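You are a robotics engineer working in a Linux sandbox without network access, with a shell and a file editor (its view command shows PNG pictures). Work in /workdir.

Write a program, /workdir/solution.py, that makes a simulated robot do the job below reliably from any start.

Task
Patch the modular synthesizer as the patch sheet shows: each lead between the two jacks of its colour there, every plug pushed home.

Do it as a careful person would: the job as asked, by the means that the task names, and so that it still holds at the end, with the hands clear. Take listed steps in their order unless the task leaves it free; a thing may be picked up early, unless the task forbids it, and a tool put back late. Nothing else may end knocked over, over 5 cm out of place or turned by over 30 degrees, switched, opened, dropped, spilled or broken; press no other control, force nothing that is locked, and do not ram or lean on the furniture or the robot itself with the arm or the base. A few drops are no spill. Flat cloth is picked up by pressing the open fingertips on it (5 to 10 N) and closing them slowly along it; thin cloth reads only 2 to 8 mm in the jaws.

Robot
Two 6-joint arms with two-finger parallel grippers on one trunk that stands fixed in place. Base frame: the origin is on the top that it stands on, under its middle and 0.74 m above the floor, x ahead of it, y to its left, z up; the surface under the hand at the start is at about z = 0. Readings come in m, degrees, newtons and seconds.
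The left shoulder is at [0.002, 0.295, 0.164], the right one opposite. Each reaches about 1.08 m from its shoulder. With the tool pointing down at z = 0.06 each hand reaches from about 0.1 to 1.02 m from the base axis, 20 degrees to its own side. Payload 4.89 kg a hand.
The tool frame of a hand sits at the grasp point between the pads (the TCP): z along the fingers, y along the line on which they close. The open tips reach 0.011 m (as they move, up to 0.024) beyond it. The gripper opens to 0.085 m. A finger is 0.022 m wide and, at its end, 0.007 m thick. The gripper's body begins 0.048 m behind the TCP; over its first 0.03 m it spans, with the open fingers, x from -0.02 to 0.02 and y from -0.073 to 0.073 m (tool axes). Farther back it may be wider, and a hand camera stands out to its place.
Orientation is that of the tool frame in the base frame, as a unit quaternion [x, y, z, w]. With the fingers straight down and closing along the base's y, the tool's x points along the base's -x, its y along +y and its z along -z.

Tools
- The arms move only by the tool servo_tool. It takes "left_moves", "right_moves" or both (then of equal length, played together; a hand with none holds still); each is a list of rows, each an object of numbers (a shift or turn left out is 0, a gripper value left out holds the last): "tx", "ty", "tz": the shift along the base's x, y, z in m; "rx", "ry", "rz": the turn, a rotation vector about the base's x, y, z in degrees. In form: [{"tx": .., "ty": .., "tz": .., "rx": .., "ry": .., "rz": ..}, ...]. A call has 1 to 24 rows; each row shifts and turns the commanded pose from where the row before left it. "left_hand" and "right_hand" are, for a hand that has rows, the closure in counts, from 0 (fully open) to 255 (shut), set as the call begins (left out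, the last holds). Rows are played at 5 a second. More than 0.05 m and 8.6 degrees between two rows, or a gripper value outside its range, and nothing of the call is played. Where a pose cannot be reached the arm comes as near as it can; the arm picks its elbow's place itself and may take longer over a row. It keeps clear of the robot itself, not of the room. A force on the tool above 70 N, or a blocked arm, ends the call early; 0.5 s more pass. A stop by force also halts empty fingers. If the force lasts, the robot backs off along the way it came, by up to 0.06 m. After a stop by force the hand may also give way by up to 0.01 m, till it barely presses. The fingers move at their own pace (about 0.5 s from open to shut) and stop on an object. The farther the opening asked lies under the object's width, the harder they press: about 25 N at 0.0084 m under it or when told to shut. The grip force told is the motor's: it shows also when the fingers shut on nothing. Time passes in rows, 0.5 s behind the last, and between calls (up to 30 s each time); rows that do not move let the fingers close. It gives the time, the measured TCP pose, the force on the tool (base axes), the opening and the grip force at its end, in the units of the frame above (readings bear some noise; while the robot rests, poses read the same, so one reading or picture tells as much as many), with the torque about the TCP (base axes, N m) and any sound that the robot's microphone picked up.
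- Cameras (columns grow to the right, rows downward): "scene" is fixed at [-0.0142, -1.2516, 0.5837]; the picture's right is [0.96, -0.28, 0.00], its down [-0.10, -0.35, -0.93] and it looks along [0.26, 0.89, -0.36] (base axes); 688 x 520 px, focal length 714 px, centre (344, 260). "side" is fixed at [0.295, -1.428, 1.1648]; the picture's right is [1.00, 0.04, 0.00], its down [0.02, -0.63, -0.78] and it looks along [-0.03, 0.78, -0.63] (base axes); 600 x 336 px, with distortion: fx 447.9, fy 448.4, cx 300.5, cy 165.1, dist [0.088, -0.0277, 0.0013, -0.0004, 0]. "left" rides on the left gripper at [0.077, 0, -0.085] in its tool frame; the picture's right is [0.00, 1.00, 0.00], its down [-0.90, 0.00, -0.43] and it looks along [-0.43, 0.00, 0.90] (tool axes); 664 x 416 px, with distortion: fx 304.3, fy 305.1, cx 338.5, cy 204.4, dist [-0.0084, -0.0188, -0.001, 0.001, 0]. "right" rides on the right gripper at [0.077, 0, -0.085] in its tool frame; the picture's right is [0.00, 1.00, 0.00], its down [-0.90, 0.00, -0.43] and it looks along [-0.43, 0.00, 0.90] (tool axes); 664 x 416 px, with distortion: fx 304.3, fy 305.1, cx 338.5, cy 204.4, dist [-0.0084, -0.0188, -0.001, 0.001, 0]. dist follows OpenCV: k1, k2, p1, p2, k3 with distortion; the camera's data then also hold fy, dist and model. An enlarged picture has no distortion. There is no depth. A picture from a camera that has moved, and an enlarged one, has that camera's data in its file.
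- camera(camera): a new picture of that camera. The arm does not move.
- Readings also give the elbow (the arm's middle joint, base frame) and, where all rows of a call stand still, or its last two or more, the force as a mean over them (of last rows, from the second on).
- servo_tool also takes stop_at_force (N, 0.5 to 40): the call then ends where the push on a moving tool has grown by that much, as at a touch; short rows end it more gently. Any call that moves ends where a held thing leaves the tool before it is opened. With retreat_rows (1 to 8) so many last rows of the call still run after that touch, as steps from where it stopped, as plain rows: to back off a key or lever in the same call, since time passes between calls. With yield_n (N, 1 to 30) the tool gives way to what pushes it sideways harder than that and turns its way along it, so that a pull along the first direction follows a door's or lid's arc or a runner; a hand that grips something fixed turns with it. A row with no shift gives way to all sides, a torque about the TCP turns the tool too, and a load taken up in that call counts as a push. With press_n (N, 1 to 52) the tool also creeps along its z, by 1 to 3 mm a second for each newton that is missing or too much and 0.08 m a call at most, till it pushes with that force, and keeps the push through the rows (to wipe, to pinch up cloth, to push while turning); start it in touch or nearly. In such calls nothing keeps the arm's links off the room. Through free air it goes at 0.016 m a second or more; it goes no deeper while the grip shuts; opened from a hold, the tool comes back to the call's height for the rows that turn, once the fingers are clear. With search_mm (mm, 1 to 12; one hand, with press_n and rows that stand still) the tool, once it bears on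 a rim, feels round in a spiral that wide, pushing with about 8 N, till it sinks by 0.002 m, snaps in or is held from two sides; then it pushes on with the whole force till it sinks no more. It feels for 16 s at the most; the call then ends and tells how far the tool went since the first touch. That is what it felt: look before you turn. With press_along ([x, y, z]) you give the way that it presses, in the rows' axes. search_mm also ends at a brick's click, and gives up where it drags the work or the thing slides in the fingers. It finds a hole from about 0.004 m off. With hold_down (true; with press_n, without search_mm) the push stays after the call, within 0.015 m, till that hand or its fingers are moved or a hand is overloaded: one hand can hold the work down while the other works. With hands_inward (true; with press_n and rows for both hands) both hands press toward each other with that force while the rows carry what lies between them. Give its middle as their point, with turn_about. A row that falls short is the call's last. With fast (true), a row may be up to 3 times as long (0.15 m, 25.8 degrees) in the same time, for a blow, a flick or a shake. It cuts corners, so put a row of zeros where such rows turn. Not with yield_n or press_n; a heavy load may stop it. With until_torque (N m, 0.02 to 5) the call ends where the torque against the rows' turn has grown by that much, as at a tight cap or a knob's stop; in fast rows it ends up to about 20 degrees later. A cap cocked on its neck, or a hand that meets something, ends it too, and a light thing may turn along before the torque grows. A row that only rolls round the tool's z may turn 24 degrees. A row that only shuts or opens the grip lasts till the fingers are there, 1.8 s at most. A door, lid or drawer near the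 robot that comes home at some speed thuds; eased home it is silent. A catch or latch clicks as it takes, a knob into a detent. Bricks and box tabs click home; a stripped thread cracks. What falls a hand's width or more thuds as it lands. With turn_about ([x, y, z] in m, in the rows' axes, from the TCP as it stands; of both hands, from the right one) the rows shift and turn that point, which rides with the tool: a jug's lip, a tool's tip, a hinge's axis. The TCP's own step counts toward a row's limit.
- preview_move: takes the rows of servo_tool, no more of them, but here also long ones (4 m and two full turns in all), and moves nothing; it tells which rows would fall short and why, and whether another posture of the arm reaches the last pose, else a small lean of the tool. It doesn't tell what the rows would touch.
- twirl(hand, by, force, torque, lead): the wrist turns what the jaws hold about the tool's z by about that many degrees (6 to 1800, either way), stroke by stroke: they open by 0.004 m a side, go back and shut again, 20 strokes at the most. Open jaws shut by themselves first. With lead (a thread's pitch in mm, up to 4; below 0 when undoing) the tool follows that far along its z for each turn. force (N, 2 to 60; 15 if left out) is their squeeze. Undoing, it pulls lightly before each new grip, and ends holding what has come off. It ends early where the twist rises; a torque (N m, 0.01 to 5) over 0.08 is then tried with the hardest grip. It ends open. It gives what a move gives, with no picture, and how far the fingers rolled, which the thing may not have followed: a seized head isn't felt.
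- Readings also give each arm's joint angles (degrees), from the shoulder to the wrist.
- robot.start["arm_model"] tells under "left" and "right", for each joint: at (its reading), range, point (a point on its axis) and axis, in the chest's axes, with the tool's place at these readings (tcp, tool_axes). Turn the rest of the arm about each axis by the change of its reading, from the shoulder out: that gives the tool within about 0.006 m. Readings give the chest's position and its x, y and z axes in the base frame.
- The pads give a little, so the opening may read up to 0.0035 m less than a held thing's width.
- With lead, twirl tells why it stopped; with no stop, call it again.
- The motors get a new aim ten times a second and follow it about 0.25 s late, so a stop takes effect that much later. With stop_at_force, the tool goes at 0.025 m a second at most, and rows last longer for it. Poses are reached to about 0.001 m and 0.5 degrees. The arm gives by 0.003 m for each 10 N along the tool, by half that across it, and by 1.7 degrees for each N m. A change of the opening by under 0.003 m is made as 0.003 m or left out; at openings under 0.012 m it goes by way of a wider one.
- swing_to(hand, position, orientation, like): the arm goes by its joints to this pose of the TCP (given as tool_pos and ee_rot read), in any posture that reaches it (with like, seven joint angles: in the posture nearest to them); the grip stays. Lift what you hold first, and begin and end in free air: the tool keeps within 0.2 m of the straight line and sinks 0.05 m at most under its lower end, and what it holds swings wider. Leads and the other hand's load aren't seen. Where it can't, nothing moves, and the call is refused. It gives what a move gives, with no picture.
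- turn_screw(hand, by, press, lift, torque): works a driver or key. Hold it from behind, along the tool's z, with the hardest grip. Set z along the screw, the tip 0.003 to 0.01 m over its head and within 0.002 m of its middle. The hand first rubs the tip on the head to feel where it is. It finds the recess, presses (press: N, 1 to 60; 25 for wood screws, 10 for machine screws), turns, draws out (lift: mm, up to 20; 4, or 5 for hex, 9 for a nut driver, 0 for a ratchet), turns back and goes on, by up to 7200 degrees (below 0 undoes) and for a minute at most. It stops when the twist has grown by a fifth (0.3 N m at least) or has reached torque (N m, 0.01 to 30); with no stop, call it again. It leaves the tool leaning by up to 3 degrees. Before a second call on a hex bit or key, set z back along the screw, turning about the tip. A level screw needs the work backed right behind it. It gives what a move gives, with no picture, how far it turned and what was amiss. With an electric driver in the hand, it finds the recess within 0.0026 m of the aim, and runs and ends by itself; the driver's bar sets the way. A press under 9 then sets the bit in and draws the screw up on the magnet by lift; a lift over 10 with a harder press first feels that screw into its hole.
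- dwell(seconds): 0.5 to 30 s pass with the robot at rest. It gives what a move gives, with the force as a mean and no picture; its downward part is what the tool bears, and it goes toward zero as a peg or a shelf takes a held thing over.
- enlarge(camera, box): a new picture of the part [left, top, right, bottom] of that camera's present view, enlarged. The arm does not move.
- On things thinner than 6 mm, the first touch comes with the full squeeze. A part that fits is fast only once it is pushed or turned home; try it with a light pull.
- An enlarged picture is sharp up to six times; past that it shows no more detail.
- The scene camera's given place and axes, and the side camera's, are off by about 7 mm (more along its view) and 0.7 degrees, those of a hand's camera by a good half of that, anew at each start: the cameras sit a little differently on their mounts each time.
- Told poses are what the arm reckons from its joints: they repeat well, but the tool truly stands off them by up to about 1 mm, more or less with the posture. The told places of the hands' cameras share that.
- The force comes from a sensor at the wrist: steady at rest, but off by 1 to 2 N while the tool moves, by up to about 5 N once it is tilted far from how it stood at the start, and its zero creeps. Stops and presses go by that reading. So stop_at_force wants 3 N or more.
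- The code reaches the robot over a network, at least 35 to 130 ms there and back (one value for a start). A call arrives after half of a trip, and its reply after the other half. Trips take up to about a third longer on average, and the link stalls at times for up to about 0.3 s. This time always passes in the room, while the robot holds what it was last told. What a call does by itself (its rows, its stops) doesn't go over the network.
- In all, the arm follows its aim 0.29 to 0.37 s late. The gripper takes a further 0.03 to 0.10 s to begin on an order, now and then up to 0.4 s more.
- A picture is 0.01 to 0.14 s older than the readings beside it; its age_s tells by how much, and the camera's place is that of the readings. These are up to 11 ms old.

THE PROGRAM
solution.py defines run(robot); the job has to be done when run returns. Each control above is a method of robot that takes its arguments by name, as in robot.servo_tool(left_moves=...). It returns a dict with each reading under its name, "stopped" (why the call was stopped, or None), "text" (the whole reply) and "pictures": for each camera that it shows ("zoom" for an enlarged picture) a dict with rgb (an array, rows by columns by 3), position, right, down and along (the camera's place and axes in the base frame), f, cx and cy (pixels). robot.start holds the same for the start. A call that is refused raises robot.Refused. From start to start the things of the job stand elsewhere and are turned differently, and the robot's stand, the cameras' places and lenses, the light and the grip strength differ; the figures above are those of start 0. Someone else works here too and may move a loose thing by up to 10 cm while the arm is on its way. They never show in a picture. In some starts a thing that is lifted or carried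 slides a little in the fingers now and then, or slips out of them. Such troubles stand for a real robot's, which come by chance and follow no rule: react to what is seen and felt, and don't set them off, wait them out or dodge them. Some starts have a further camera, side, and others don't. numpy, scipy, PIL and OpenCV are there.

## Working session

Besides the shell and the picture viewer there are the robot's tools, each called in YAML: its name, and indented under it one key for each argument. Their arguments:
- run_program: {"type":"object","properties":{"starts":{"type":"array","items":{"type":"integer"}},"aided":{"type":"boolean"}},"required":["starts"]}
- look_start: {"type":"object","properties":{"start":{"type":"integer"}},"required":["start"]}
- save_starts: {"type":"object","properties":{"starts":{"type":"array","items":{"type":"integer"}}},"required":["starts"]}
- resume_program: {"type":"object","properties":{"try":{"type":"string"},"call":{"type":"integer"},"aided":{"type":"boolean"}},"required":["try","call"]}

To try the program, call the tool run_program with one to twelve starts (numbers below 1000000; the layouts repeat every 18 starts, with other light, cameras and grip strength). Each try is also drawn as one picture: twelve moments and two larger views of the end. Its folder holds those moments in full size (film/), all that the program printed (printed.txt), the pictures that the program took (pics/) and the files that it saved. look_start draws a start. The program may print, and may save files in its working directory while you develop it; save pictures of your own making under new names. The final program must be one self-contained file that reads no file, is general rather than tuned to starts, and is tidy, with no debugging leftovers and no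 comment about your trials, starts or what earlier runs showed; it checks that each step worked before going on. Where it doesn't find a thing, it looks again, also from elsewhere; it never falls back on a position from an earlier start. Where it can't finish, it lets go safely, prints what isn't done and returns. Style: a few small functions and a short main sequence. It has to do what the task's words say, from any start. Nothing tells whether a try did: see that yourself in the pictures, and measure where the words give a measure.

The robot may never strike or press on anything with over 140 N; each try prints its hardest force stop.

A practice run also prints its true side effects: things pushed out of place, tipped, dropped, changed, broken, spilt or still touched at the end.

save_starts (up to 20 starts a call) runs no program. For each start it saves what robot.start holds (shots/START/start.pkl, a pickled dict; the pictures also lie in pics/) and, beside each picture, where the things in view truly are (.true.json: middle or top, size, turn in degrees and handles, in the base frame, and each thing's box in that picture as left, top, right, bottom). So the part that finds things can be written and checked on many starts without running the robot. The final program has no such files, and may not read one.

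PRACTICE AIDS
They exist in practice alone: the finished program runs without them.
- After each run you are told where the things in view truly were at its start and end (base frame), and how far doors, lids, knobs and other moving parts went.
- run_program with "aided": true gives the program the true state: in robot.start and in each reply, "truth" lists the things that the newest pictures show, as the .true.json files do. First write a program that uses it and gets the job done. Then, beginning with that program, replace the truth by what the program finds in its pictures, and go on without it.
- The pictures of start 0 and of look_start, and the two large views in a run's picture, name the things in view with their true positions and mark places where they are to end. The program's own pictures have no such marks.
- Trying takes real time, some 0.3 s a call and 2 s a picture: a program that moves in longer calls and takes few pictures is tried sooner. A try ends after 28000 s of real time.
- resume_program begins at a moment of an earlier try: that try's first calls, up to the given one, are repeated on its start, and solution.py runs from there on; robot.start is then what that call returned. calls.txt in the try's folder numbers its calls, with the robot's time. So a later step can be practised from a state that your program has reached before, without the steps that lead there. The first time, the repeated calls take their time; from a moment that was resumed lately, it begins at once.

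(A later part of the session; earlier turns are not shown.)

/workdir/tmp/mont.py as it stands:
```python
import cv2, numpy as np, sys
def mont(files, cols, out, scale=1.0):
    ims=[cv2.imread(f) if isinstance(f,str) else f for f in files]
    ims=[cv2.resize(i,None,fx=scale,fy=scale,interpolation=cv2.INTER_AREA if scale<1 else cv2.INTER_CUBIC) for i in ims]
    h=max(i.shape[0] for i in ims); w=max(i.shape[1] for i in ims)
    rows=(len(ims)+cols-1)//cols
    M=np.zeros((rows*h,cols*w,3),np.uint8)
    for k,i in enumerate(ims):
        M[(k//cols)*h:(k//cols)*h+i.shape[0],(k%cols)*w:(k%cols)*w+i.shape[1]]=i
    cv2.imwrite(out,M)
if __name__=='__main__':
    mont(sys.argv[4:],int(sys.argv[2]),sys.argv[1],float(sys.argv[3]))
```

View /workdir/tmp/a.png

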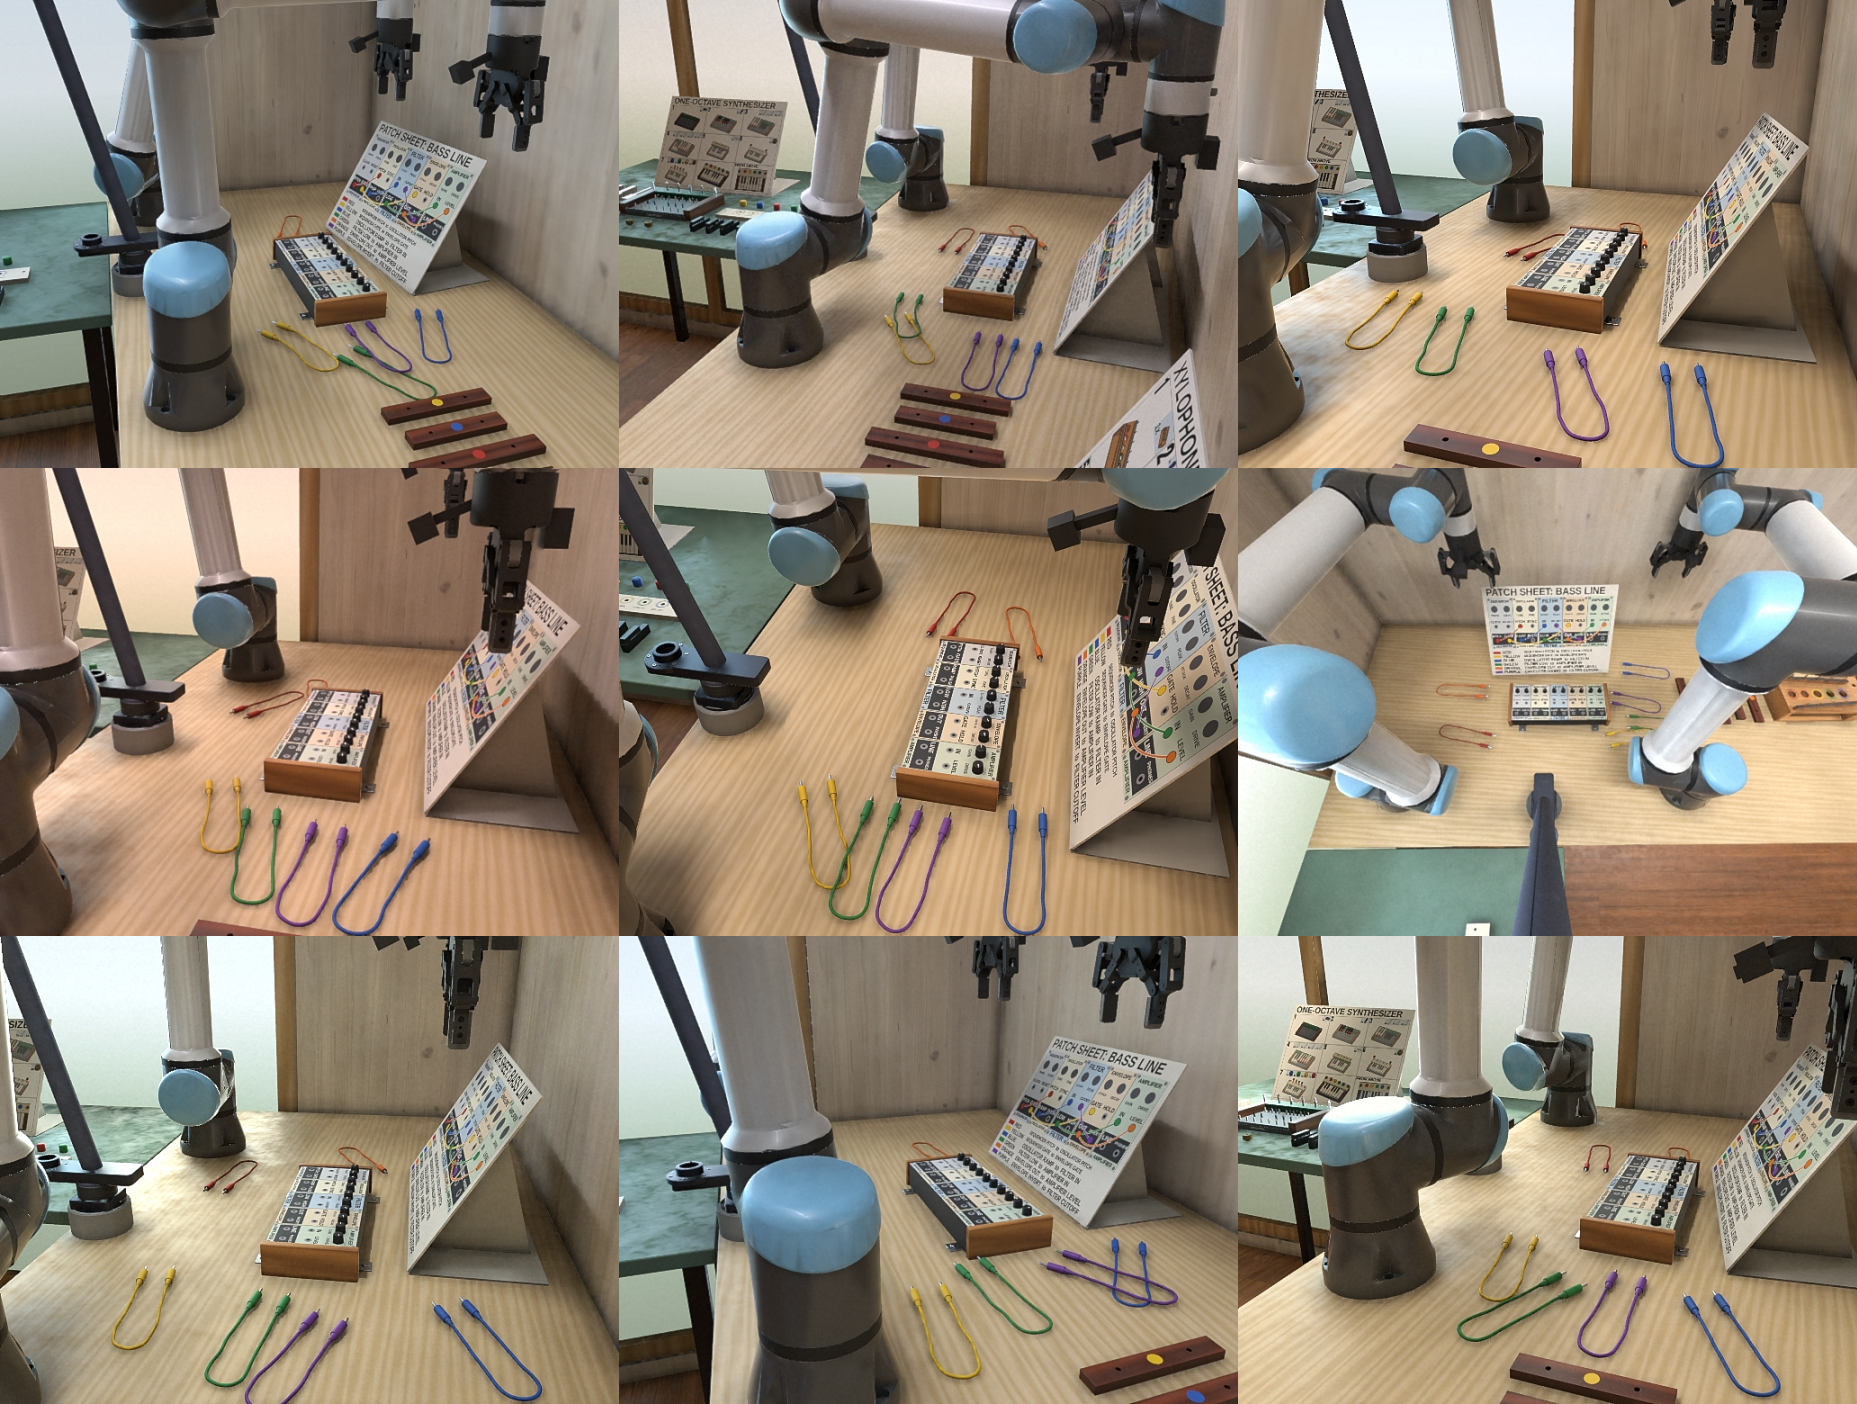

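View /workdir/tmp/c.png

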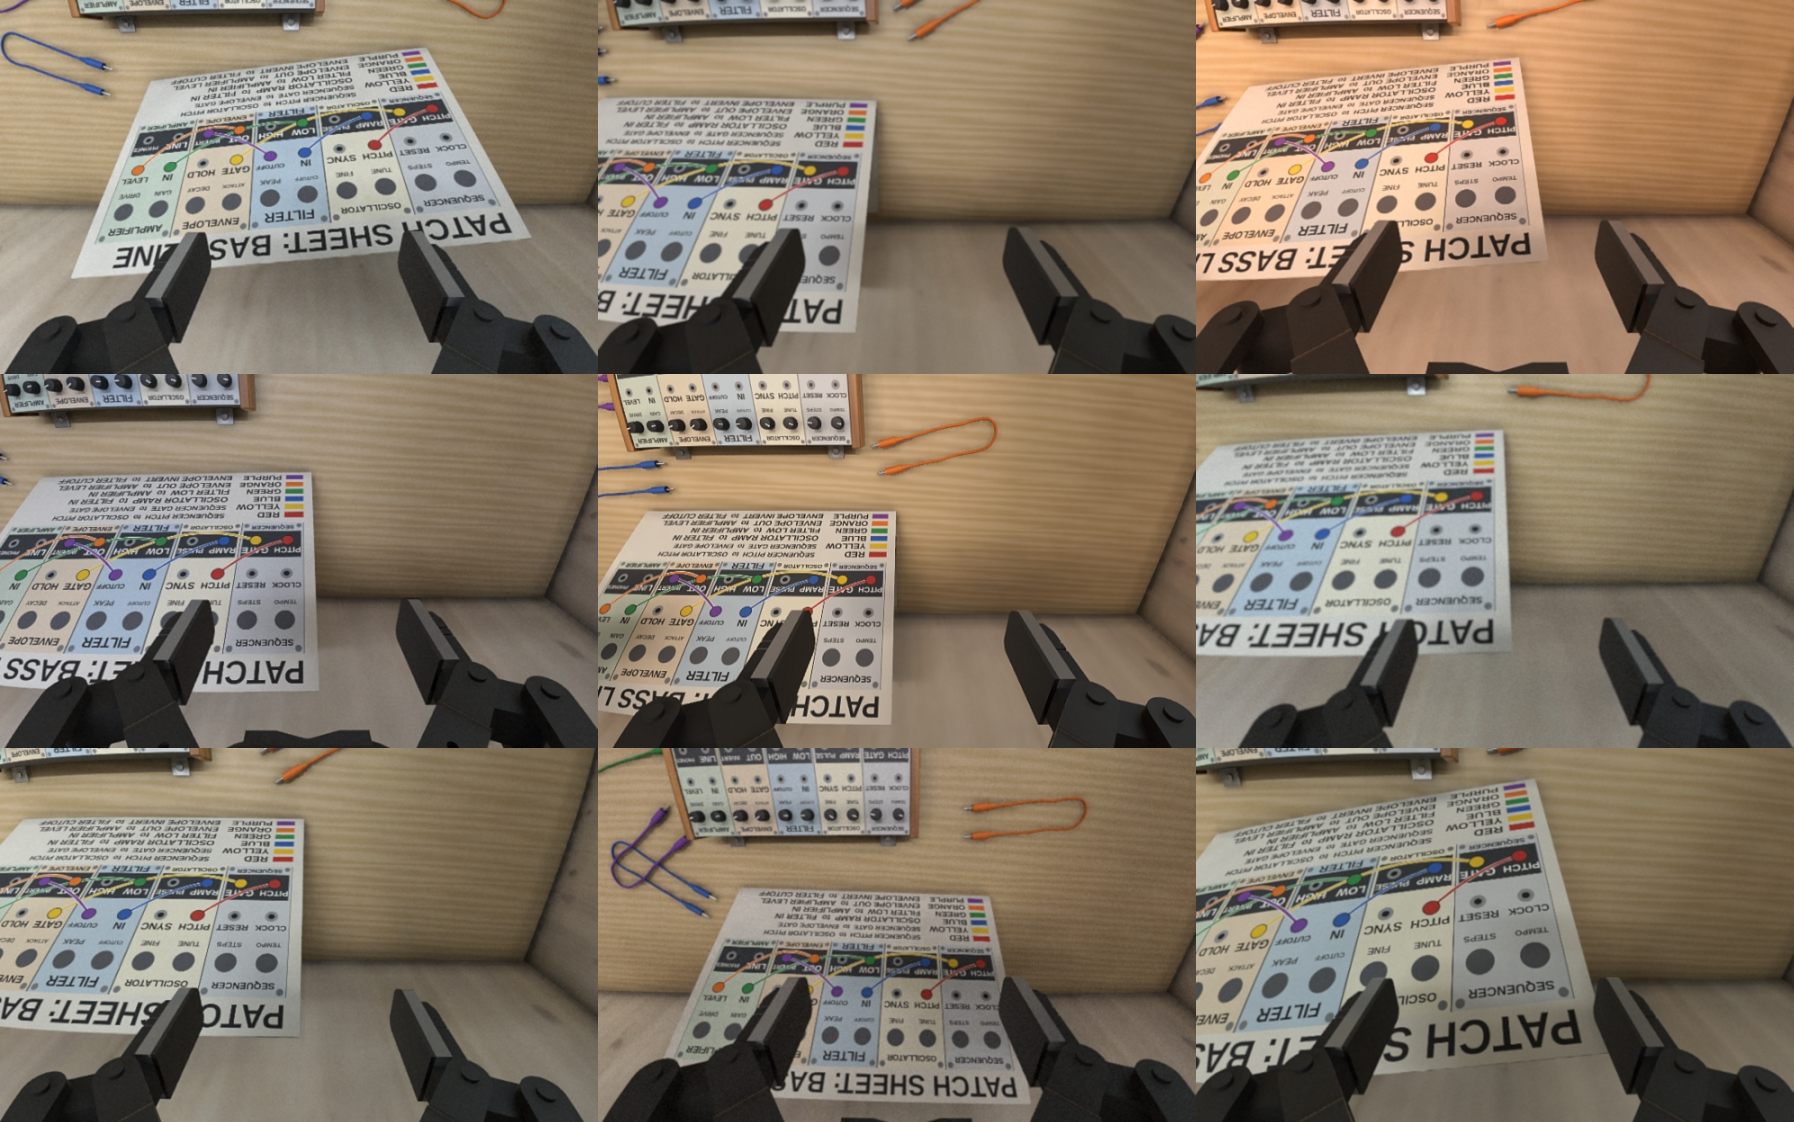

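View /workdir/tmp/b.png

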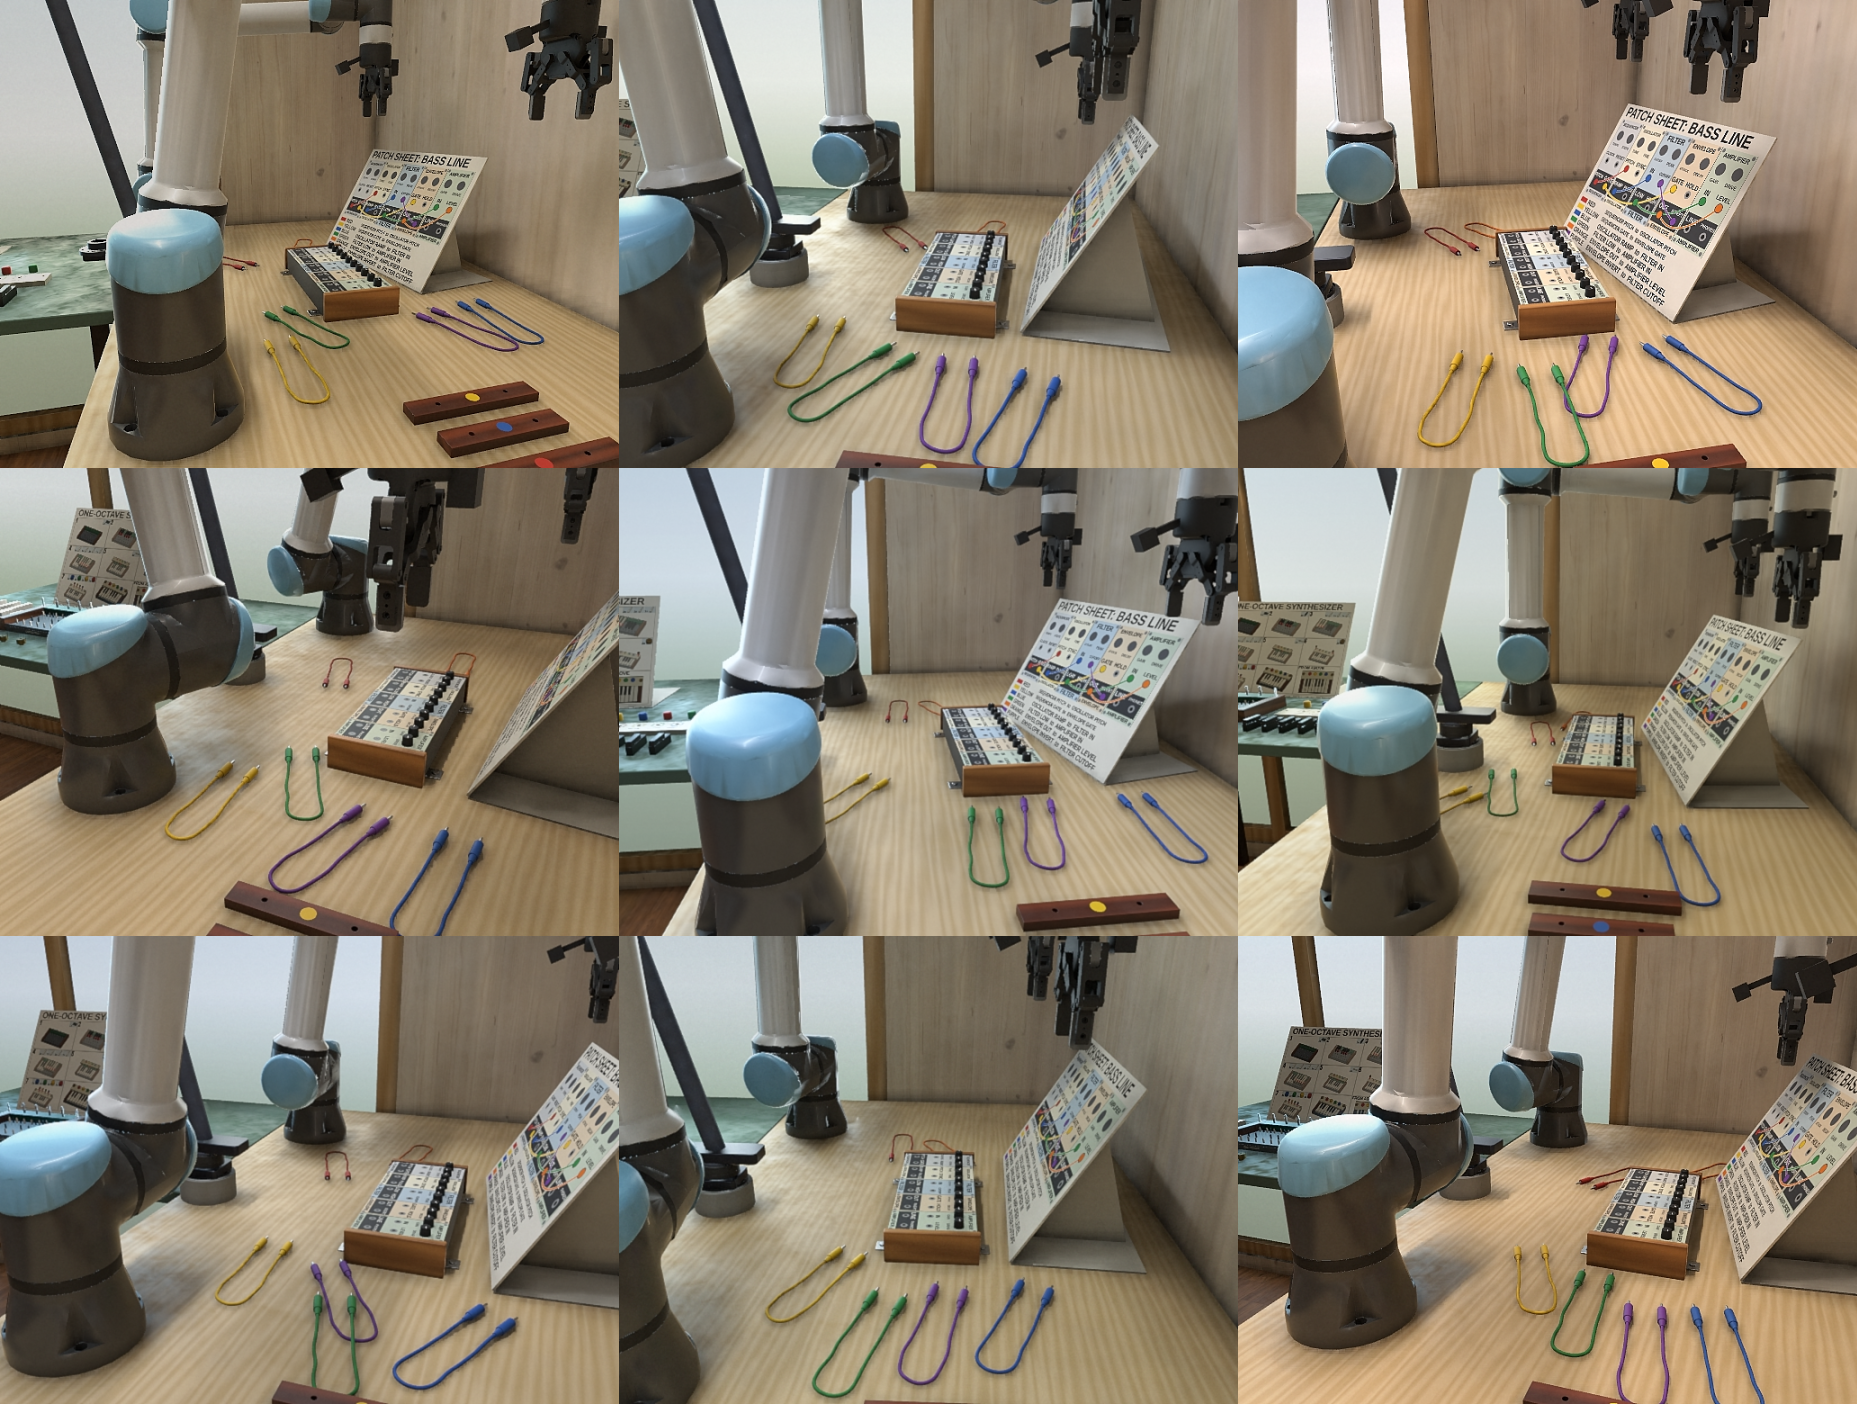

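```bash
cd /workdir; python3 - <<'E'
import json,glob,pickle,numpy as np
names=set()
for s in range(18):
    d=pickle.load(open(f'shots/{s}/start.pkl','rb'))
    th={}
    for f in glob.glob(f'shots/{s}/pics/*.true.json'):
        for t in json.load(open(f))['things']:
            th[(t['name'],tuple(t.get('centre',t.get('top',[]))))]=t
            names.add(t['name'])
    print(s,'L',d['left_tool_pos'],'R',d['right_tool_pos'],d['left_ee_rot'],'chest',d['chest position'],d['chest axes'][0], d['arm_model']['left']['point'][0], d['arm_model']['right']['point'][0], round(d['pictures']['left']['f']), round(d['pictures']['right']['f']), d['pictures']['left']['rgb'].shape)
    print('   ',' '.join(f"{k[0][:3]}({k[1][0]:.2f},{k[1][1]:.2f},{k[1][2]:.3f})" for k,t in sorted(th.items()) if 'plug' in k[0]), [ (t['centre'],t['yaw']) for k,t in th.items() if 'sheet' in k[0]])
print(names)
E
```

```text
0 L [0.5597, 0.0387, 0.368] R [0.5515, -0.4009, 0.3678] [-0.001, 1.0, 0.0, 0.0] chest [0.0, 0.0001, 0.1642] [1.0, 0.0004, 0.0] [0.06, 0.42, 0.0] [0.06, -0.42, 0.0] 304 304 (416, 664, 3)
    blu(0.50,-0.28,0.006) blu(0.53,-0.29,0.006) gre(0.31,-0.39,0.006) gre(0.34,-0.37,0.006) ora(0.38,0.16,0.006) pur(0.35,-0.30,0.006) pur(0.39,-0.29,0.006) yel(0.21,-0.27,0.006) yel(0.24,-0.25,0.006) [([0.594, 0.02, 0.133], -84.0)]
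1 L [0.542, 0.1449, 0.3383] R [0.6609, -0.4548, 0.3028] [0.0, 1.0, 0.0, 0.0] chest [0.0001, -0.0, 0.1641] [1.0, 0.0, 0.0] [0.06, 0.42, 0.0] [0.06, -0.42, 0.0] 304 304 (416, 664, 3)
    blu(0.46,-0.30,0.006) blu(0.50,-0.30,0.006) gre(0.20,-0.19,0.006) gre(0.24,-0.18,0.006) ora(0.41,0.15,0.006) ora(0.44,0.17,0.006) red(0.21,0.09,0.006) red(0.25,0.09,0.006) yel(0.21,-0.29,0.006) yel(0.25,-0.27,0.006) []
2 L [0.4923, 0.269, 0.3575] R [0.5559, -0.0773, 0.3601] [0.0, 1.0, 0.0, -0.001] chest [-0.0002, 0.0002, 0.1641] [1.0, 0.0, 0.0] [0.06, 0.42, 0.0] [0.06, -0.42, 0.0] 304 304 (416, 664, 3)
    blu(0.48,-0.19,0.006) blu(0.52,-0.18,0.006) gre(0.16,-0.13,0.006) gre(0.20,-0.12,0.006) ora(0.34,0.26,0.006) ora(0.38,0.27,0.006) red(0.15,0.14,0.006) red(0.19,0.13,0.006) yel(0.06,-0.10,0.006) yel(0.09,-0.10,0.006) []
3 L [0.4855, 0.2811, 0.3429] R [0.5278, -0.1904, 0.27] [0.0, 1.0, 0.0, 0.0] chest [0.0001, 0.0001, 0.1638] [1.0, 0.0, 0.0] [0.06, 0.42, 0.0] [0.06, -0.42, 0.0] 304 304 (416, 664, 3)
    blu(0.43,-0.20,0.006) blu(0.47,-0.21,0.006) gre(0.25,-0.19,0.006) gre(0.29,-0.18,0.006) ora(0.23,0.24,0.006) ora(0.27,0.24,0.006) red(0.11,0.17,0.006) red(0.14,0.15,0.006) yel(0.17,-0.12,0.006) yel(0.21,-0.11,0.006) []
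4 L [0.4893, 0.2744, 0.3595] R [0.5521, -0.0985, 0.3006] [0.0, 1.0, 0.0, 0.0] chest [-0.0, -0.0001, 0.1639] [1.0, 0.0004, 0.0] [0.06, 0.42, 0.0] [0.06, -0.42, 0.0] 304 304 (416, 664, 3)
    blu(0.46,-0.12,0.006) blu(0.50,-0.12,0.006) gre(0.27,-0.15,0.006) gre(0.30,-0.14,0.005) ora(0.43,0.25,0.006) ora(0.47,0.26,0.006) red(0.27,0.29,0.006) red(0.31,0.28,0.006) yel(0.17,-0.14,0.006) yel(0.21,-0.12,0.006) []
5 L [0.5301, 0.1842, 0.3339] R [0.6388, -0.3877, 0.2813] [0.0, 1.0, -0.001, 0.0] chest [0.0001, 0.0, 0.1641] [1.0, 0.0, 0.0] [0.06, 0.42, 0.0] [0.06, -0.42, 0.0] 304 304 (416, 664, 3)
    blu(0.46,-0.30,0.006) blu(0.49,-0.31,0.006) gre(0.24,-0.30,0.006) gre(0.28,-0.30,0.006) ora(0.36,0.22,0.006) ora(0.40,0.21,0.006) red(0.18,0.19,0.006) red(0.22,0.18,0.006) yel(0.18,-0.23,0.006) yel(0.22,-0.21,0.006) []
6 L [0.5688, 0.3368, 0.3434] R [0.5392, -0.1542, 0.3516] [0.0, 1.0, 0.0, 0.0] chest [-0.0, -0.0, 0.1641] [1.0, 0.0, 0.0] [0.06, 0.42, 0.0] [0.06, -0.42, 0.0] 304 304 (416, 664, 3)
    blu(0.55,-0.18,0.006) blu(0.58,-0.16,0.006) gre(0.31,-0.18,0.006) gre(0.35,-0.18,0.006) ora(0.42,0.30,0.006) ora(0.45,0.32,0.006) red(0.13,0.18,0.006) red(0.17,0.18,0.006) yel(0.14,-0.15,0.006) yel(0.17,-0.14,0.006) []
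7 L [0.4653, 0.095, 0.363] R [0.5011, -0.2523, 0.3456] [0.0, 1.0, 0.0, 0.0] chest [-0.0, 0.0, 0.1639] [1.0, 0.0, 0.0] [0.06, 0.42, 0.0] [0.06, -0.42, 0.0] 304 304 (416, 664, 3)
    blu(0.53,-0.25,0.006) blu(0.56,-0.27,0.006) gre(0.28,-0.24,0.006) gre(0.32,-0.24,0.006) ora(0.40,0.21,0.006) ora(0.44,0.21,0.006) red(0.15,0.13,0.006) red(0.19,0.15,0.006) yel(0.19,-0.29,0.006) yel(0.23,-0.29,0.006) []
8 L [0.55, 0.1106, 0.2902] R [0.5829, -0.4801, 0.3089] [0.0, 1.0, 0.0, 0.0] chest [-0.0, 0.0001, 0.164] [1.0, 0.0, 0.0] [0.06, 0.42, 0.0] [0.06, -0.42, 0.0] 304 304 (416, 664, 3)
    blu(0.47,-0.36,0.006) blu(0.51,-0.34,0.006) gre(0.29,-0.36,0.006) gre(0.33,-0.38,0.006) ora(0.42,0.12,0.006) pur(0.37,-0.34,0.006) red(0.21,0.07,0.006) red(0.25,0.07,0.006) yel(0.19,-0.28,0.006) yel(0.23,-0.28,0.006) []
9 L [0.5371, 0.163, 0.3612] R [0.6307, -0.3228, 0.3461] [-0.001, 1.0, 0.0, 0.0] chest [0.0, 0.0, 0.164] [1.0, 0.0004, 0.0] [0.06, 0.42, 0.0] [0.06, -0.42, 0.0] 304 304 (416, 664, 3)
    blu(0.56,-0.22,0.006) blu(0.60,-0.22,0.006) gre(0.21,-0.17,0.006) gre(0.25,-0.15,0.006) ora(0.38,0.21,0.006) pur(0.47,-0.25,0.006) red(0.20,0.13,0.006) red(0.23,0.15,0.006) yel(0.19,-0.28,0.006) yel(0.23,-0.28,0.006) []
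10 L [0.5158, 0.2204, 0.2634] R [0.4956, -0.2633, 0.3381] [0.0, 1.0, 0.0, -0.001] chest [-0.0, 0.0, 0.164] [1.0, 0.0, 0.0] [0.06, 0.42, 0.0] [0.06, -0.42, 0.0] 304 304 (416, 664, 3)
    blu(0.42,-0.26,0.006) blu(0.46,-0.27,0.006) gre(0.25,-0.23,0.006) gre(0.28,-0.25,0.006) ora(0.30,0.26,0.006) ora(0.34,0.25,0.006) red(0.18,0.18,0.006) red(0.22,0.20,0.006) yel(0.13,-0.17,0.006) yel(0.17,-0.17,0.006) []
11 L [0.5734, 0.2977, 0.3615] R [0.5458, -0.1302, 0.3395] [0.0, 1.0, 0.0, 0.0] chest [-0.0, -0.0001, 0.1639] [1.0, 0.0, 0.0] [0.06, 0.42, 0.0] [0.06, -0.42, 0.0] 304 304 (416, 664, 3)
    blu(0.47,-0.18,0.006) blu(0.51,-0.17,0.006) gre(0.29,-0.20,0.006) gre(0.33,-0.21,0.006) ora(0.37,0.29,0.006) pur(0.38,-0.14,0.006) red(0.22,0.24,0.006) red(0.26,0.25,0.006) yel(0.21,-0.16,0.006) yel(0.25,-0.17,0.006) []
12 L [0.5609, -0.009, 0.3109] R [0.4418, -0.4338, 0.2883] [-0.001, 1.0, -0.001, -0.001] chest [0.0, 0.0, 0.164] [1.0, 0.0004, 0.0] [0.06, 0.42, 0.0] [0.06, -0.42, 0.0] 304 304 (416, 664, 3)
    blu(0.49,-0.37,0.006) blu(0.53,-0.37,0.006) gre(0.24,-0.26,0.006) gre(0.27,-0.24,0.006) ora(0.38,0.17,0.006) ora(0.42,0.17,0.006) red(0.17,0.03,0.006) red(0.21,0.04,0.006) yel(0.17,-0.33,0.006) yel(0.21,-0.33,0.006) []
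13 L [0.5782, 0.2924, 0.3009] R [0.6174, -0.1886, 0.2864] [0.0, 1.0, -0.001, 0.0] chest [0.0001, 0.0, 0.1641] [1.0, 0.0, 0.0] [0.06, 0.42, 0.0] [0.06, -0.42, 0.0] 304 304 (416, 664, 3)
    blu(0.54,-0.21,0.006) blu(0.58,-0.21,0.006) gre(0.30,-0.22,0.006) gre(0.34,-0.23,0.006) pur(0.39,-0.20,0.006) pur(0.42,-0.21,0.006) red(0.19,0.22,0.006) red(0.23,0.22,0.006) yel(0.14,-0.09,0.006) yel(0.17,-0.11,0.006) []
14 L [0.5703, 0.3451, 0.3155] R [0.5579, -0.0662, 0.2918] [0.0, 1.0, -0.001, 0.0] chest [0.0001, 0.0, 0.1641] [1.0, 0.0, 0.0] [0.06, 0.42, 0.0] [0.06, -0.42, 0.0] 304 304 (416, 664, 3)
    blu(0.36,-0.23,0.006) blu(0.40,-0.22,0.006) gre(0.08,-0.06,0.006) gre(0.12,-0.05,0.006) ora(0.18,0.25,0.006) pur(0.28,-0.16,0.006) red(0.13,0.13,0.006) red(0.17,0.14,0.006) yel(0.05,-0.13,0.006) yel(0.08,-0.16,0.006) []
15 L [0.6234, 0.302, 0.3078] R [0.6421, -0.2802, 0.3117] [0.0, 1.0, 0.0, 0.001] chest [0.0, 0.0001, 0.1641] [1.0, 0.0, 0.0] [0.06, 0.42, 0.0] [0.06, -0.42, 0.0] 304 304 (416, 664, 3)
    blu(0.48,-0.24,0.006) blu(0.52,-0.26,0.006) gre(0.30,-0.28,0.006) gre(0.34,-0.27,0.006) pur(0.27,-0.21,0.006) pur(0.31,-0.19,0.006) red(0.18,0.15,0.006) red(0.21,0.16,0.006) yel(0.17,-0.16,0.006) yel(0.21,-0.16,0.006) []
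16 L [0.5325, 0.1767, 0.3509] R [0.5232, -0.2027, 0.3383] [-0.001, 1.0, 0.0, -0.001] chest [-0.0001, 0.0001, 0.1641] [1.0, 0.0, 0.0] [0.06, 0.42, 0.0] [0.06, -0.42, 0.0] 304 304 (416, 664, 3)
    blu(0.49,-0.22,0.006) blu(0.52,-0.24,0.006) gre(0.29,-0.26,0.006) gre(0.33,-0.27,0.006) ora(0.40,0.21,0.006) ora(0.43,0.23,0.006) red(0.27,0.23,0.006) red(0.30,0.24,0.006) yel(0.23,-0.15,0.006) yel(0.26,-0.17,0.006) []
17 L [0.5521, 0.1015, 0.2727] R [0.6094, -0.3406, 0.2857] [-0.001, 1.0, 0.0, 0.0] chest [0.0, -0.0001, 0.164] [1.0, 0.0004, 0.0] [0.06, 0.42, 0.0] [0.06, -0.42, 0.0] 304 304 (416, 664, 3)
    blu(0.46,-0.30,0.006) blu(0.50,-0.29,0.006) gre(0.30,-0.26,0.006) gre(0.34,-0.26,0.006) ora(0.39,0.21,0.006) ora(0.42,0.19,0.006) red(0.21,0.12,0.006) red(0.24,0.10,0.006) yel(0.20,-0.22,0.006) yel(0.23,-0.20,0.006) []
{'purple plug', 'patch sheet', 'red patch lead', 'blue patch lead', 'blue plug', 'orange patch lead', 'yellow patch lead', 'orange plug', 'green plug', 'purple patch lead', 'yellow plug', 'green patch lead', 'red plug'}
```

```bash
cd /workdir; cat > tmp/base.py <<'E'
import numpy as np, cv2, pickle, time
from scipy.spatial.transform import Rotation as Rot

def unit(v):
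    v=np.asarray(v,float); return v/np.linalg.norm(v)
def frame(z,y):
    z=unit(z); y=unit(np.asarray(y,float)-z*np.dot(y,z)); return np.column_stack([np.cross(y,z),y,z])
class Arm:
    def __init__(s,robot,side):
        s.robot,s.side=robot,side
        s.last=robot.start
        s.p=np.array(robot.start[side+'_tool_pos']); s.R=Rot.from_quat(robot.start[side+'_ee_rot']).as_matrix()
    def meas(s):
        return np.array(s.last[s.side+'_tool_pos']),Rot.from_quat(s.last[s.side+'_ee_rot']).as_matrix()
    def go(s,p,R=None,step=0.04,turn=8,hand=None,**kw):
        R=s.R if R is None else R
        d=np.asarray(p)-s.p; rv=Rot.from_matrix(R@s.R.T).as_rotvec(degrees=True)
        n=int(max(1,np.ceil(np.linalg.norm(d)/step),np.ceil(np.linalg.norm(rv)/turn)))
        row=dict(zip(['tx','ty','tz','rx','ry','rz'],map(float,np.r_[d,rv]/n)))
        while n>0:
            k=min(n,24); n-=k
            a={s.side+'_moves':[row]*k}
            if hand is not None: a[s.side+'_hand']=int(hand)
            s.last=s.robot.servo_tool(**a,**kw)
            if s.last['stopped']: print('stopped',s.last['stopped']); break
        s.p,s.R=(np.array(p,float),R) if not s.last['stopped'] else s.meas()
        return s.last
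E
cat tmp/base.py > solution.py; cat >> solution.py <<'E'
def run(robot):
    print([k for k in robot.start]); print(robot.start.get('truth'))
    L=Arm(robot,'left'); Rr=Arm(robot,'right')
    Rd=frame([-0.43,0,-0.9],[0,1,0])
    r=L.go([0.28,-0.04,0.3],Rd); print(r['text']); print(r.keys(), r['pictures'].keys())
    r=robot.camera(camera='left'); print(r['text']); print(r.get('truth'))
    r=L.go([0.28,-0.04,0.15],Rd)
    r=robot.camera(camera='left')
    r=robot.enlarge(camera='left',box=[166,104,498,312]); print(r['text'],{k:v for k,v in r['pictures']['zoom'].items() if k!='rgb'},r['pictures']['zoom']['rgb'].shape)
    r=robot.enlarge(camera='left',box=[0,0,664,416]); print(r['text'],{k:v for k,v in r['pictures']['zoom'].items() if k!='rgb'},r['pictures']['zoom']['rgb'].shape)
    r=robot.enlarge(camera='left',box=[280,150,390,260]); print(r['text'],{k:v for k,v in r['pictures']['zoom'].items() if k!='rgb'},r['pictures']['zoom']['rgb'].shape)
    r=L.go([0.35,0.0,0.3],frame([0.5,0,-0.8],[0,1,0]))
    r=robot.camera(camera='left')
    r=robot.enlarge(camera='left',box=[120,0,540,300])
    r=Rr.go([0.45,-0.29,0.1],Rd)
    r=robot.camera(camera='right')
    r=robot.enlarge(camera='right',box=[280,150,390,260])
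    r=Rr.go([0.45,-0.29,0.1],Rd,hand=255)
    r=robot.camera(camera='right')
    print(r['text'])
E
```

```text
(no output)
```

run_program:
  starts: [0]
  aided: true

```text
start 0: the program ran to its end; ended at 11 s after 15 calls; force stops 0; side effects: none; picture: runs/002_start0/film.png
truly, at the start (base frame, m): red patch lead middle [0.156, 0.16, 0.003]; yellow patch lead middle [0.265, -0.345, 0.003]; yellow plug middle [0.207, -0.272, 0.006], turned -169.0 degrees; yellow plug middle [0.241, -0.25, 0.006], turned 42.0 degrees; blue patch lead middle [0.482, -0.374, 0.003]; blue plug middle [0.496, -0.278, 0.006], turned 60.0 degrees; blue plug middle [0.534, -0.292, 0.006], turned 131.0 degrees; green patch lead middle [0.373, -0.461, 0.003]; green plug middle [0.31, -0.387, 0.006], turned 169.0 degrees; green plug middle [0.345, -0.368, 0.006], turned -172.0 degrees; orange patch lead middle [0.398, 0.259, 0.003]; orange plug middle [0.382, 0.164, 0.006], turned -1.0 degrees; purple patch lead middle [0.381, -0.389, 0.007]; purple plug middle [0.353, -0.296, 0.006], turned 175.0 degrees; purple plug middle [0.393, -0.295, 0.006], turned 23.0 degrees; patch sheet middle [0.594, 0.02, 0.133], turned -84.0 degrees
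truly, at the end (base frame, m): red patch lead middle [0.156, 0.16, 0.003]; yellow patch lead middle [0.265, -0.345, 0.003]; yellow plug middle [0.207, -0.272, 0.006], turned -169.0 degrees; yellow plug middle [0.241, -0.25, 0.006], turned 42.0 degrees; blue patch lead middle [0.482, -0.374, 0.003]; blue plug middle [0.496, -0.278, 0.006], turned 60.0 degrees; blue plug middle [0.534, -0.292, 0.006], turned 131.0 degrees; green patch lead middle [0.373, -0.461, 0.003]; green plug middle [0.31, -0.387, 0.006], turned 169.0 degrees; green plug middle [0.345, -0.368, 0.006], turned -172.0 degrees; orange patch lead middle [0.398, 0.259, 0.003]; orange plug middle [0.345, 0.178, 0.006], turned 110.0 degrees; orange plug middle [0.382, 0.164, 0.006], turned -1.0 degrees; purple patch lead middle [0.381, -0.389, 0.007]; purple plug middle [0.353, -0.296, 0.006], turned 175.0 degrees; purple plug middle [0.393, -0.295, 0.006], turned 23.0 degrees
name': 'blue patch lead', 'centre': [0.482, -0.374, 0.003], 'corners': [[0.447, -0.423, 0.002], [0.477, -0.432, 0.002], [0.526, -0.313, 0.005], [0.488, -0.3, 0.005]], 'top_z': 0.006}, {'name': 'blue plug', 'centre': [0.496, -0.278, 0.006], 'size': [0.011, 0.011, 0.05], 'yaw': 60.0, 'tilt': 90, 'foot_top_z': [0.0, 0.011]}, {'name': 'blue plug', 'centre': [0.534, -0.292, 0.006], 'size': [0.011, 0.011, 0.05], 'yaw': 131.0, 'tilt': 90, 'foot_top_z': [0.0, 0.011]}, {'name': 'green patch lead', 'centre': [0.373, -0.461, 0.003], 'corners': [[0.321, -0.407, 0.005], [0.386, -0.519, 0.002], [0.416, -0.505, 0.002], [0.356, -0.388, 0.005]], 'top_z': 0.006}, {'name': 'green plug', 'centre': [0.31, -0.387, 0.006], 'size': [0.011, 0.011, 0.05], 'yaw': 169.0, 'tilt': 90, 'foot_top_z': [0.0, 0.011]}, {'name': 'green plug', 'centre': [0.345, -0.368,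 0.006], 'size': [0.011, 0.011, 0.05], 'yaw': -172.0, 'tilt': 90, 'foot_top_z': [0.0, 0.011]}, {'name': 'orange patch lead', 'centre': [0.398, 0.259, 0.003], 'corners': [[0.353, 0.2, 0.005], [0.391, 0.185, 0.005], [0.434, 0.307, 0.002], [0.409, 0.322, 0.002]], 'top_z': 0.006}, {'name': 'orange plug', 'centre': [0.345, 0.178, 0.006], 'size': [0.011, 0.011, 0.05], 'yaw': 110.0, 'tilt': 90, 'foot_top_z': [0.0, 0.011]}, {'name': 'purple patch lead', 'centre': [0.381, -0.389, 0.007], 'corners': [[0.354, -0.319, 0.005], [0.365, -0.438, 0.011], [0.404, -0.439, 0.003], [0.394, -0.318, 0.005]], 'top_z': 0.014}, {'name': 'purple plug', 'centre': [0.353, -0.296, 0.006], 'size': [0.011, 0.011, 0.05], 'yaw': 175.0, 'tilt': 90, 'foot_top_z': [0.0, 0.011]}]
1.98 times; it has an f, cx and cy of its own {'position': array([ 0.2459, -0.0394,  0.2599]), 'right': array([ 0.0039,  1.    , -0.0016]), 'down': array([ 1.0e+00, -3.9e-03,  7.0e-04]), 'along': array([ 7.0e-04, -1.6e-03, -1.0e+00]), 'f': 603.5, 'cx': 345.7, 'cy': 199.7, 'age_s': 0.019} (415, 664, 3)
0.89 times; it has an f, cx and cy of its own {'position': array([ 0.2458, -0.0394,  0.2599]), 'right': array([ 0.0039,  1.    , -0.0017]), 'down': array([ 1.    , -0.0039,  0.0011]), 'along': array([ 0.0011, -0.0017, -1.    ]), 'f': 271.9, 'cx': 343.7, 'cy': 201.7, 'age_s': 0.023} (415, 664, 3)
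3.78 times; it has an f, cx and cy of its own {'position': array([ 0.2457, -0.0393,  0.2599]), 'right': array([ 0.0038,  1.    , -0.0017]), 'down': array([ 1.    , -0.0038,  0.0013]), 'along': array([ 0.0013, -0.0017, -1.    ]), 'f': 1149.9, 'cx': 345.1, 'cy': 204.9, 'age_s': 0.026} (415, 664, 3)
taken
```

```bash
cd /workdir; ls runs/*; ls runs/002_start0/pics; cat runs/002_start0/calls.txt; cut -c1-400 runs/002_start0/printed.txt | head -60
```

```text
calls.txt
film
film.png
pics
printed.txt
solution.py
000_left.json
000_left.png
000_right.json
000_right.png
000_scene.json
000_scene.png
000_side.json
000_side.png
002_left.json
002_left.png
004_left.json
004_left.png
005_zoom.json
005_zoom.png
006_zoom.json
006_zoom.png
007_zoom.json
007_zoom.png
010_left.json
010_left.png
011_zoom.json
011_zoom.png
013_right.json
013_right.png
014_zoom.json
014_zoom.png
016_right.json
016_right.png
1 2.4 s servo_tool
2 2.4 s camera
3 4.0 s servo_tool
4 4.0 s camera
5 4.1 s enlarge
6 4.2 s enlarge
7 4.2 s enlarge
8 6.6 s servo_tool
9 6.7 s camera
10 6.7 s enlarge
11 9.1 s servo_tool
12 9.2 s camera
13 9.2 s enlarge
14 10.8 s servo_tool
15 10.8 s camera
['stopped', 'text', 'time_s', 'left_tool_pos', 'left_ee_rot', 'left_ft_force', 'left_moment', 'left_grip_width', 'left_finger_force', 'left_joint angles', 'left_elbow', 'right_tool_pos', 'right_ee_rot', 'right_ft_force', 'right_moment', 'right_grip_width', 'right_finger_force', 'right_joint angles', 'right_elbow', 'chest position', 'chest axes', 'truth', 'pictures', 'arm_model']
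[{'name': 'red patch lead', 'centre': [0.156, 0.16, 0.003], 'corners': [[0.136, 0.218, 0.002], [0.139, 0.087, 0.005], [0.178, 0.089, 0.005], [0.165, 0.222, 0.002]], 'top_z': 0.006}, {'name': 'yellow patch lead', 'centre': [0.265, -0.345, 0.003], 'corners': [[0.22, -0.291, 0.005], [0.27, -0.403, 0.002], [0.297, -0.394, 0.002], [0.253, -0.269, 0.005]], 'top_z': 0.006}, {'name': 'yellow plug', 'centr
time_s: 2.4
left_tool_pos: [0.2793, -0.0398, 0.3004]
left_ee_rot: [0.001, 0.976, -0.001, -0.219]
left_ft_force: [0.2, -0.5, -1.0]
left_moment: [0.01, 0.12, -0.06]
left_grip_width: 0.0853
left_finger_force: 0.0
left_joint angles: [41.2, 8.2, 0.0, 86.6, 75.2, 73.7, 38.2]
left_elbow: [0.1009, 0.3751, 0.585]
right_tool_pos: [0.5512, -0.4011, 0.3677]
right_ee_rot: [-0.001, 1.0, -0.001, 0.0]
right_ft_force: [0.2, 0.0, -0.4]
right_moment: [-0.01, 0.04, -0.01]
right_grip_width: 0.0853
right_finger_force: 0.1
right_joint angles: [-13.6, -2.5, 0.0, 89.4, 87.0, 90.1, -13.7]
right_elbow: [0.0439, -0.4089, 0.5891]
left joints allow a turn about the tool's z of: [210.0, -130.0]
chest position: [0.0, 0.0001, 0.1642]
chest axes: [[1.0, 0.0, 0.0], [0.0, 1.0, 0.0], [0.0, 0.0, 1.0]]
dict_keys(['stopped', 'text', 'time_s', 'left_tool_pos', 'left_ee_rot', 'left_ft_force', 'left_moment', 'left_grip_width', 'left_finger_force', 'left_joint angles', 'left_elbow', 'right_tool_pos', 'right_ee_rot', 'right_ft_force', 'right_moment', 'right_grip_width', 'right_finger_force', 'right_joint angles', 'right_elbow', "left joints allow a turn about the tool's z of", 'chest position', 'chest
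taken
[{'name': 'red patch lead', 'centre': [0.156, 0.16, 0.003], 'corners': [[0.136, 0.218, 0.002], [0.139, 0.087, 0.005], [0.178, 0.089, 0.005], [0.165, 0.222, 0.002]], 'top_z': 0.006}, {'name': 'red plug', 'centre': [0.139, 0.064, 0.006], 'size': [0.011, 0.011, 0.05], 'yaw': 143.0, 'tilt': 90, 'foot_top_z': [0.0, 0.011]}, {'name': 'red plug', 'centre': [0.179, 0.066, 0.006], 'size': [0.011, 0.011, 0.
1.98 times; it has an f, cx and cy of its own {'position': array([ 0.2459, -0.0394,  0.2599]), 'right': array([ 0.0039,  1.    , -0.0016]), 'down': array([ 1.0e+00, -3.9e-03,  7.0e-04]), 'along': array([ 7.0e-04, -1.6e-03, -1.0e+00]), 'f': 603.5, 'cx': 345.7, 'cy': 199.7, 'age_s': 0.019} (415, 664, 3)
0.89 times; it has an f, cx and cy of its own {'position': array([ 0.2458, -0.0394,  0.2599]), 'right': array([ 0.0039,  1.    , -0.0017]), 'down': array([ 1.    , -0.0039,  0.0011]), 'along': array([ 0.0011, -0.0017, -1.    ]), 'f': 271.9, 'cx': 343.7, 'cy': 201.7, 'age_s': 0.023} (415, 664, 3)
3.78 times; it has an f, cx and cy of its own {'position': array([ 0.2457, -0.0393,  0.2599]), 'right': array([ 0.0038,  1.    , -0.0017]), 'down': array([ 1.    , -0.0038,  0.0013]), 'along': array([ 0.0013, -0.0017, -1.    ]), 'f': 1149.9, 'cx': 345.1, 'cy': 204.9, 'age_s': 0.026} (415, 664, 3)
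taken
```

```bash
cd /workdir; python3 tmp/mont.py tmp/a.png 2 1.4 runs/002_start0/pics/{002_left,004_left,005_zoom,007_zoom,011_zoom,013_right,014_zoom,016_right}.png
```

```text
(no output)
```

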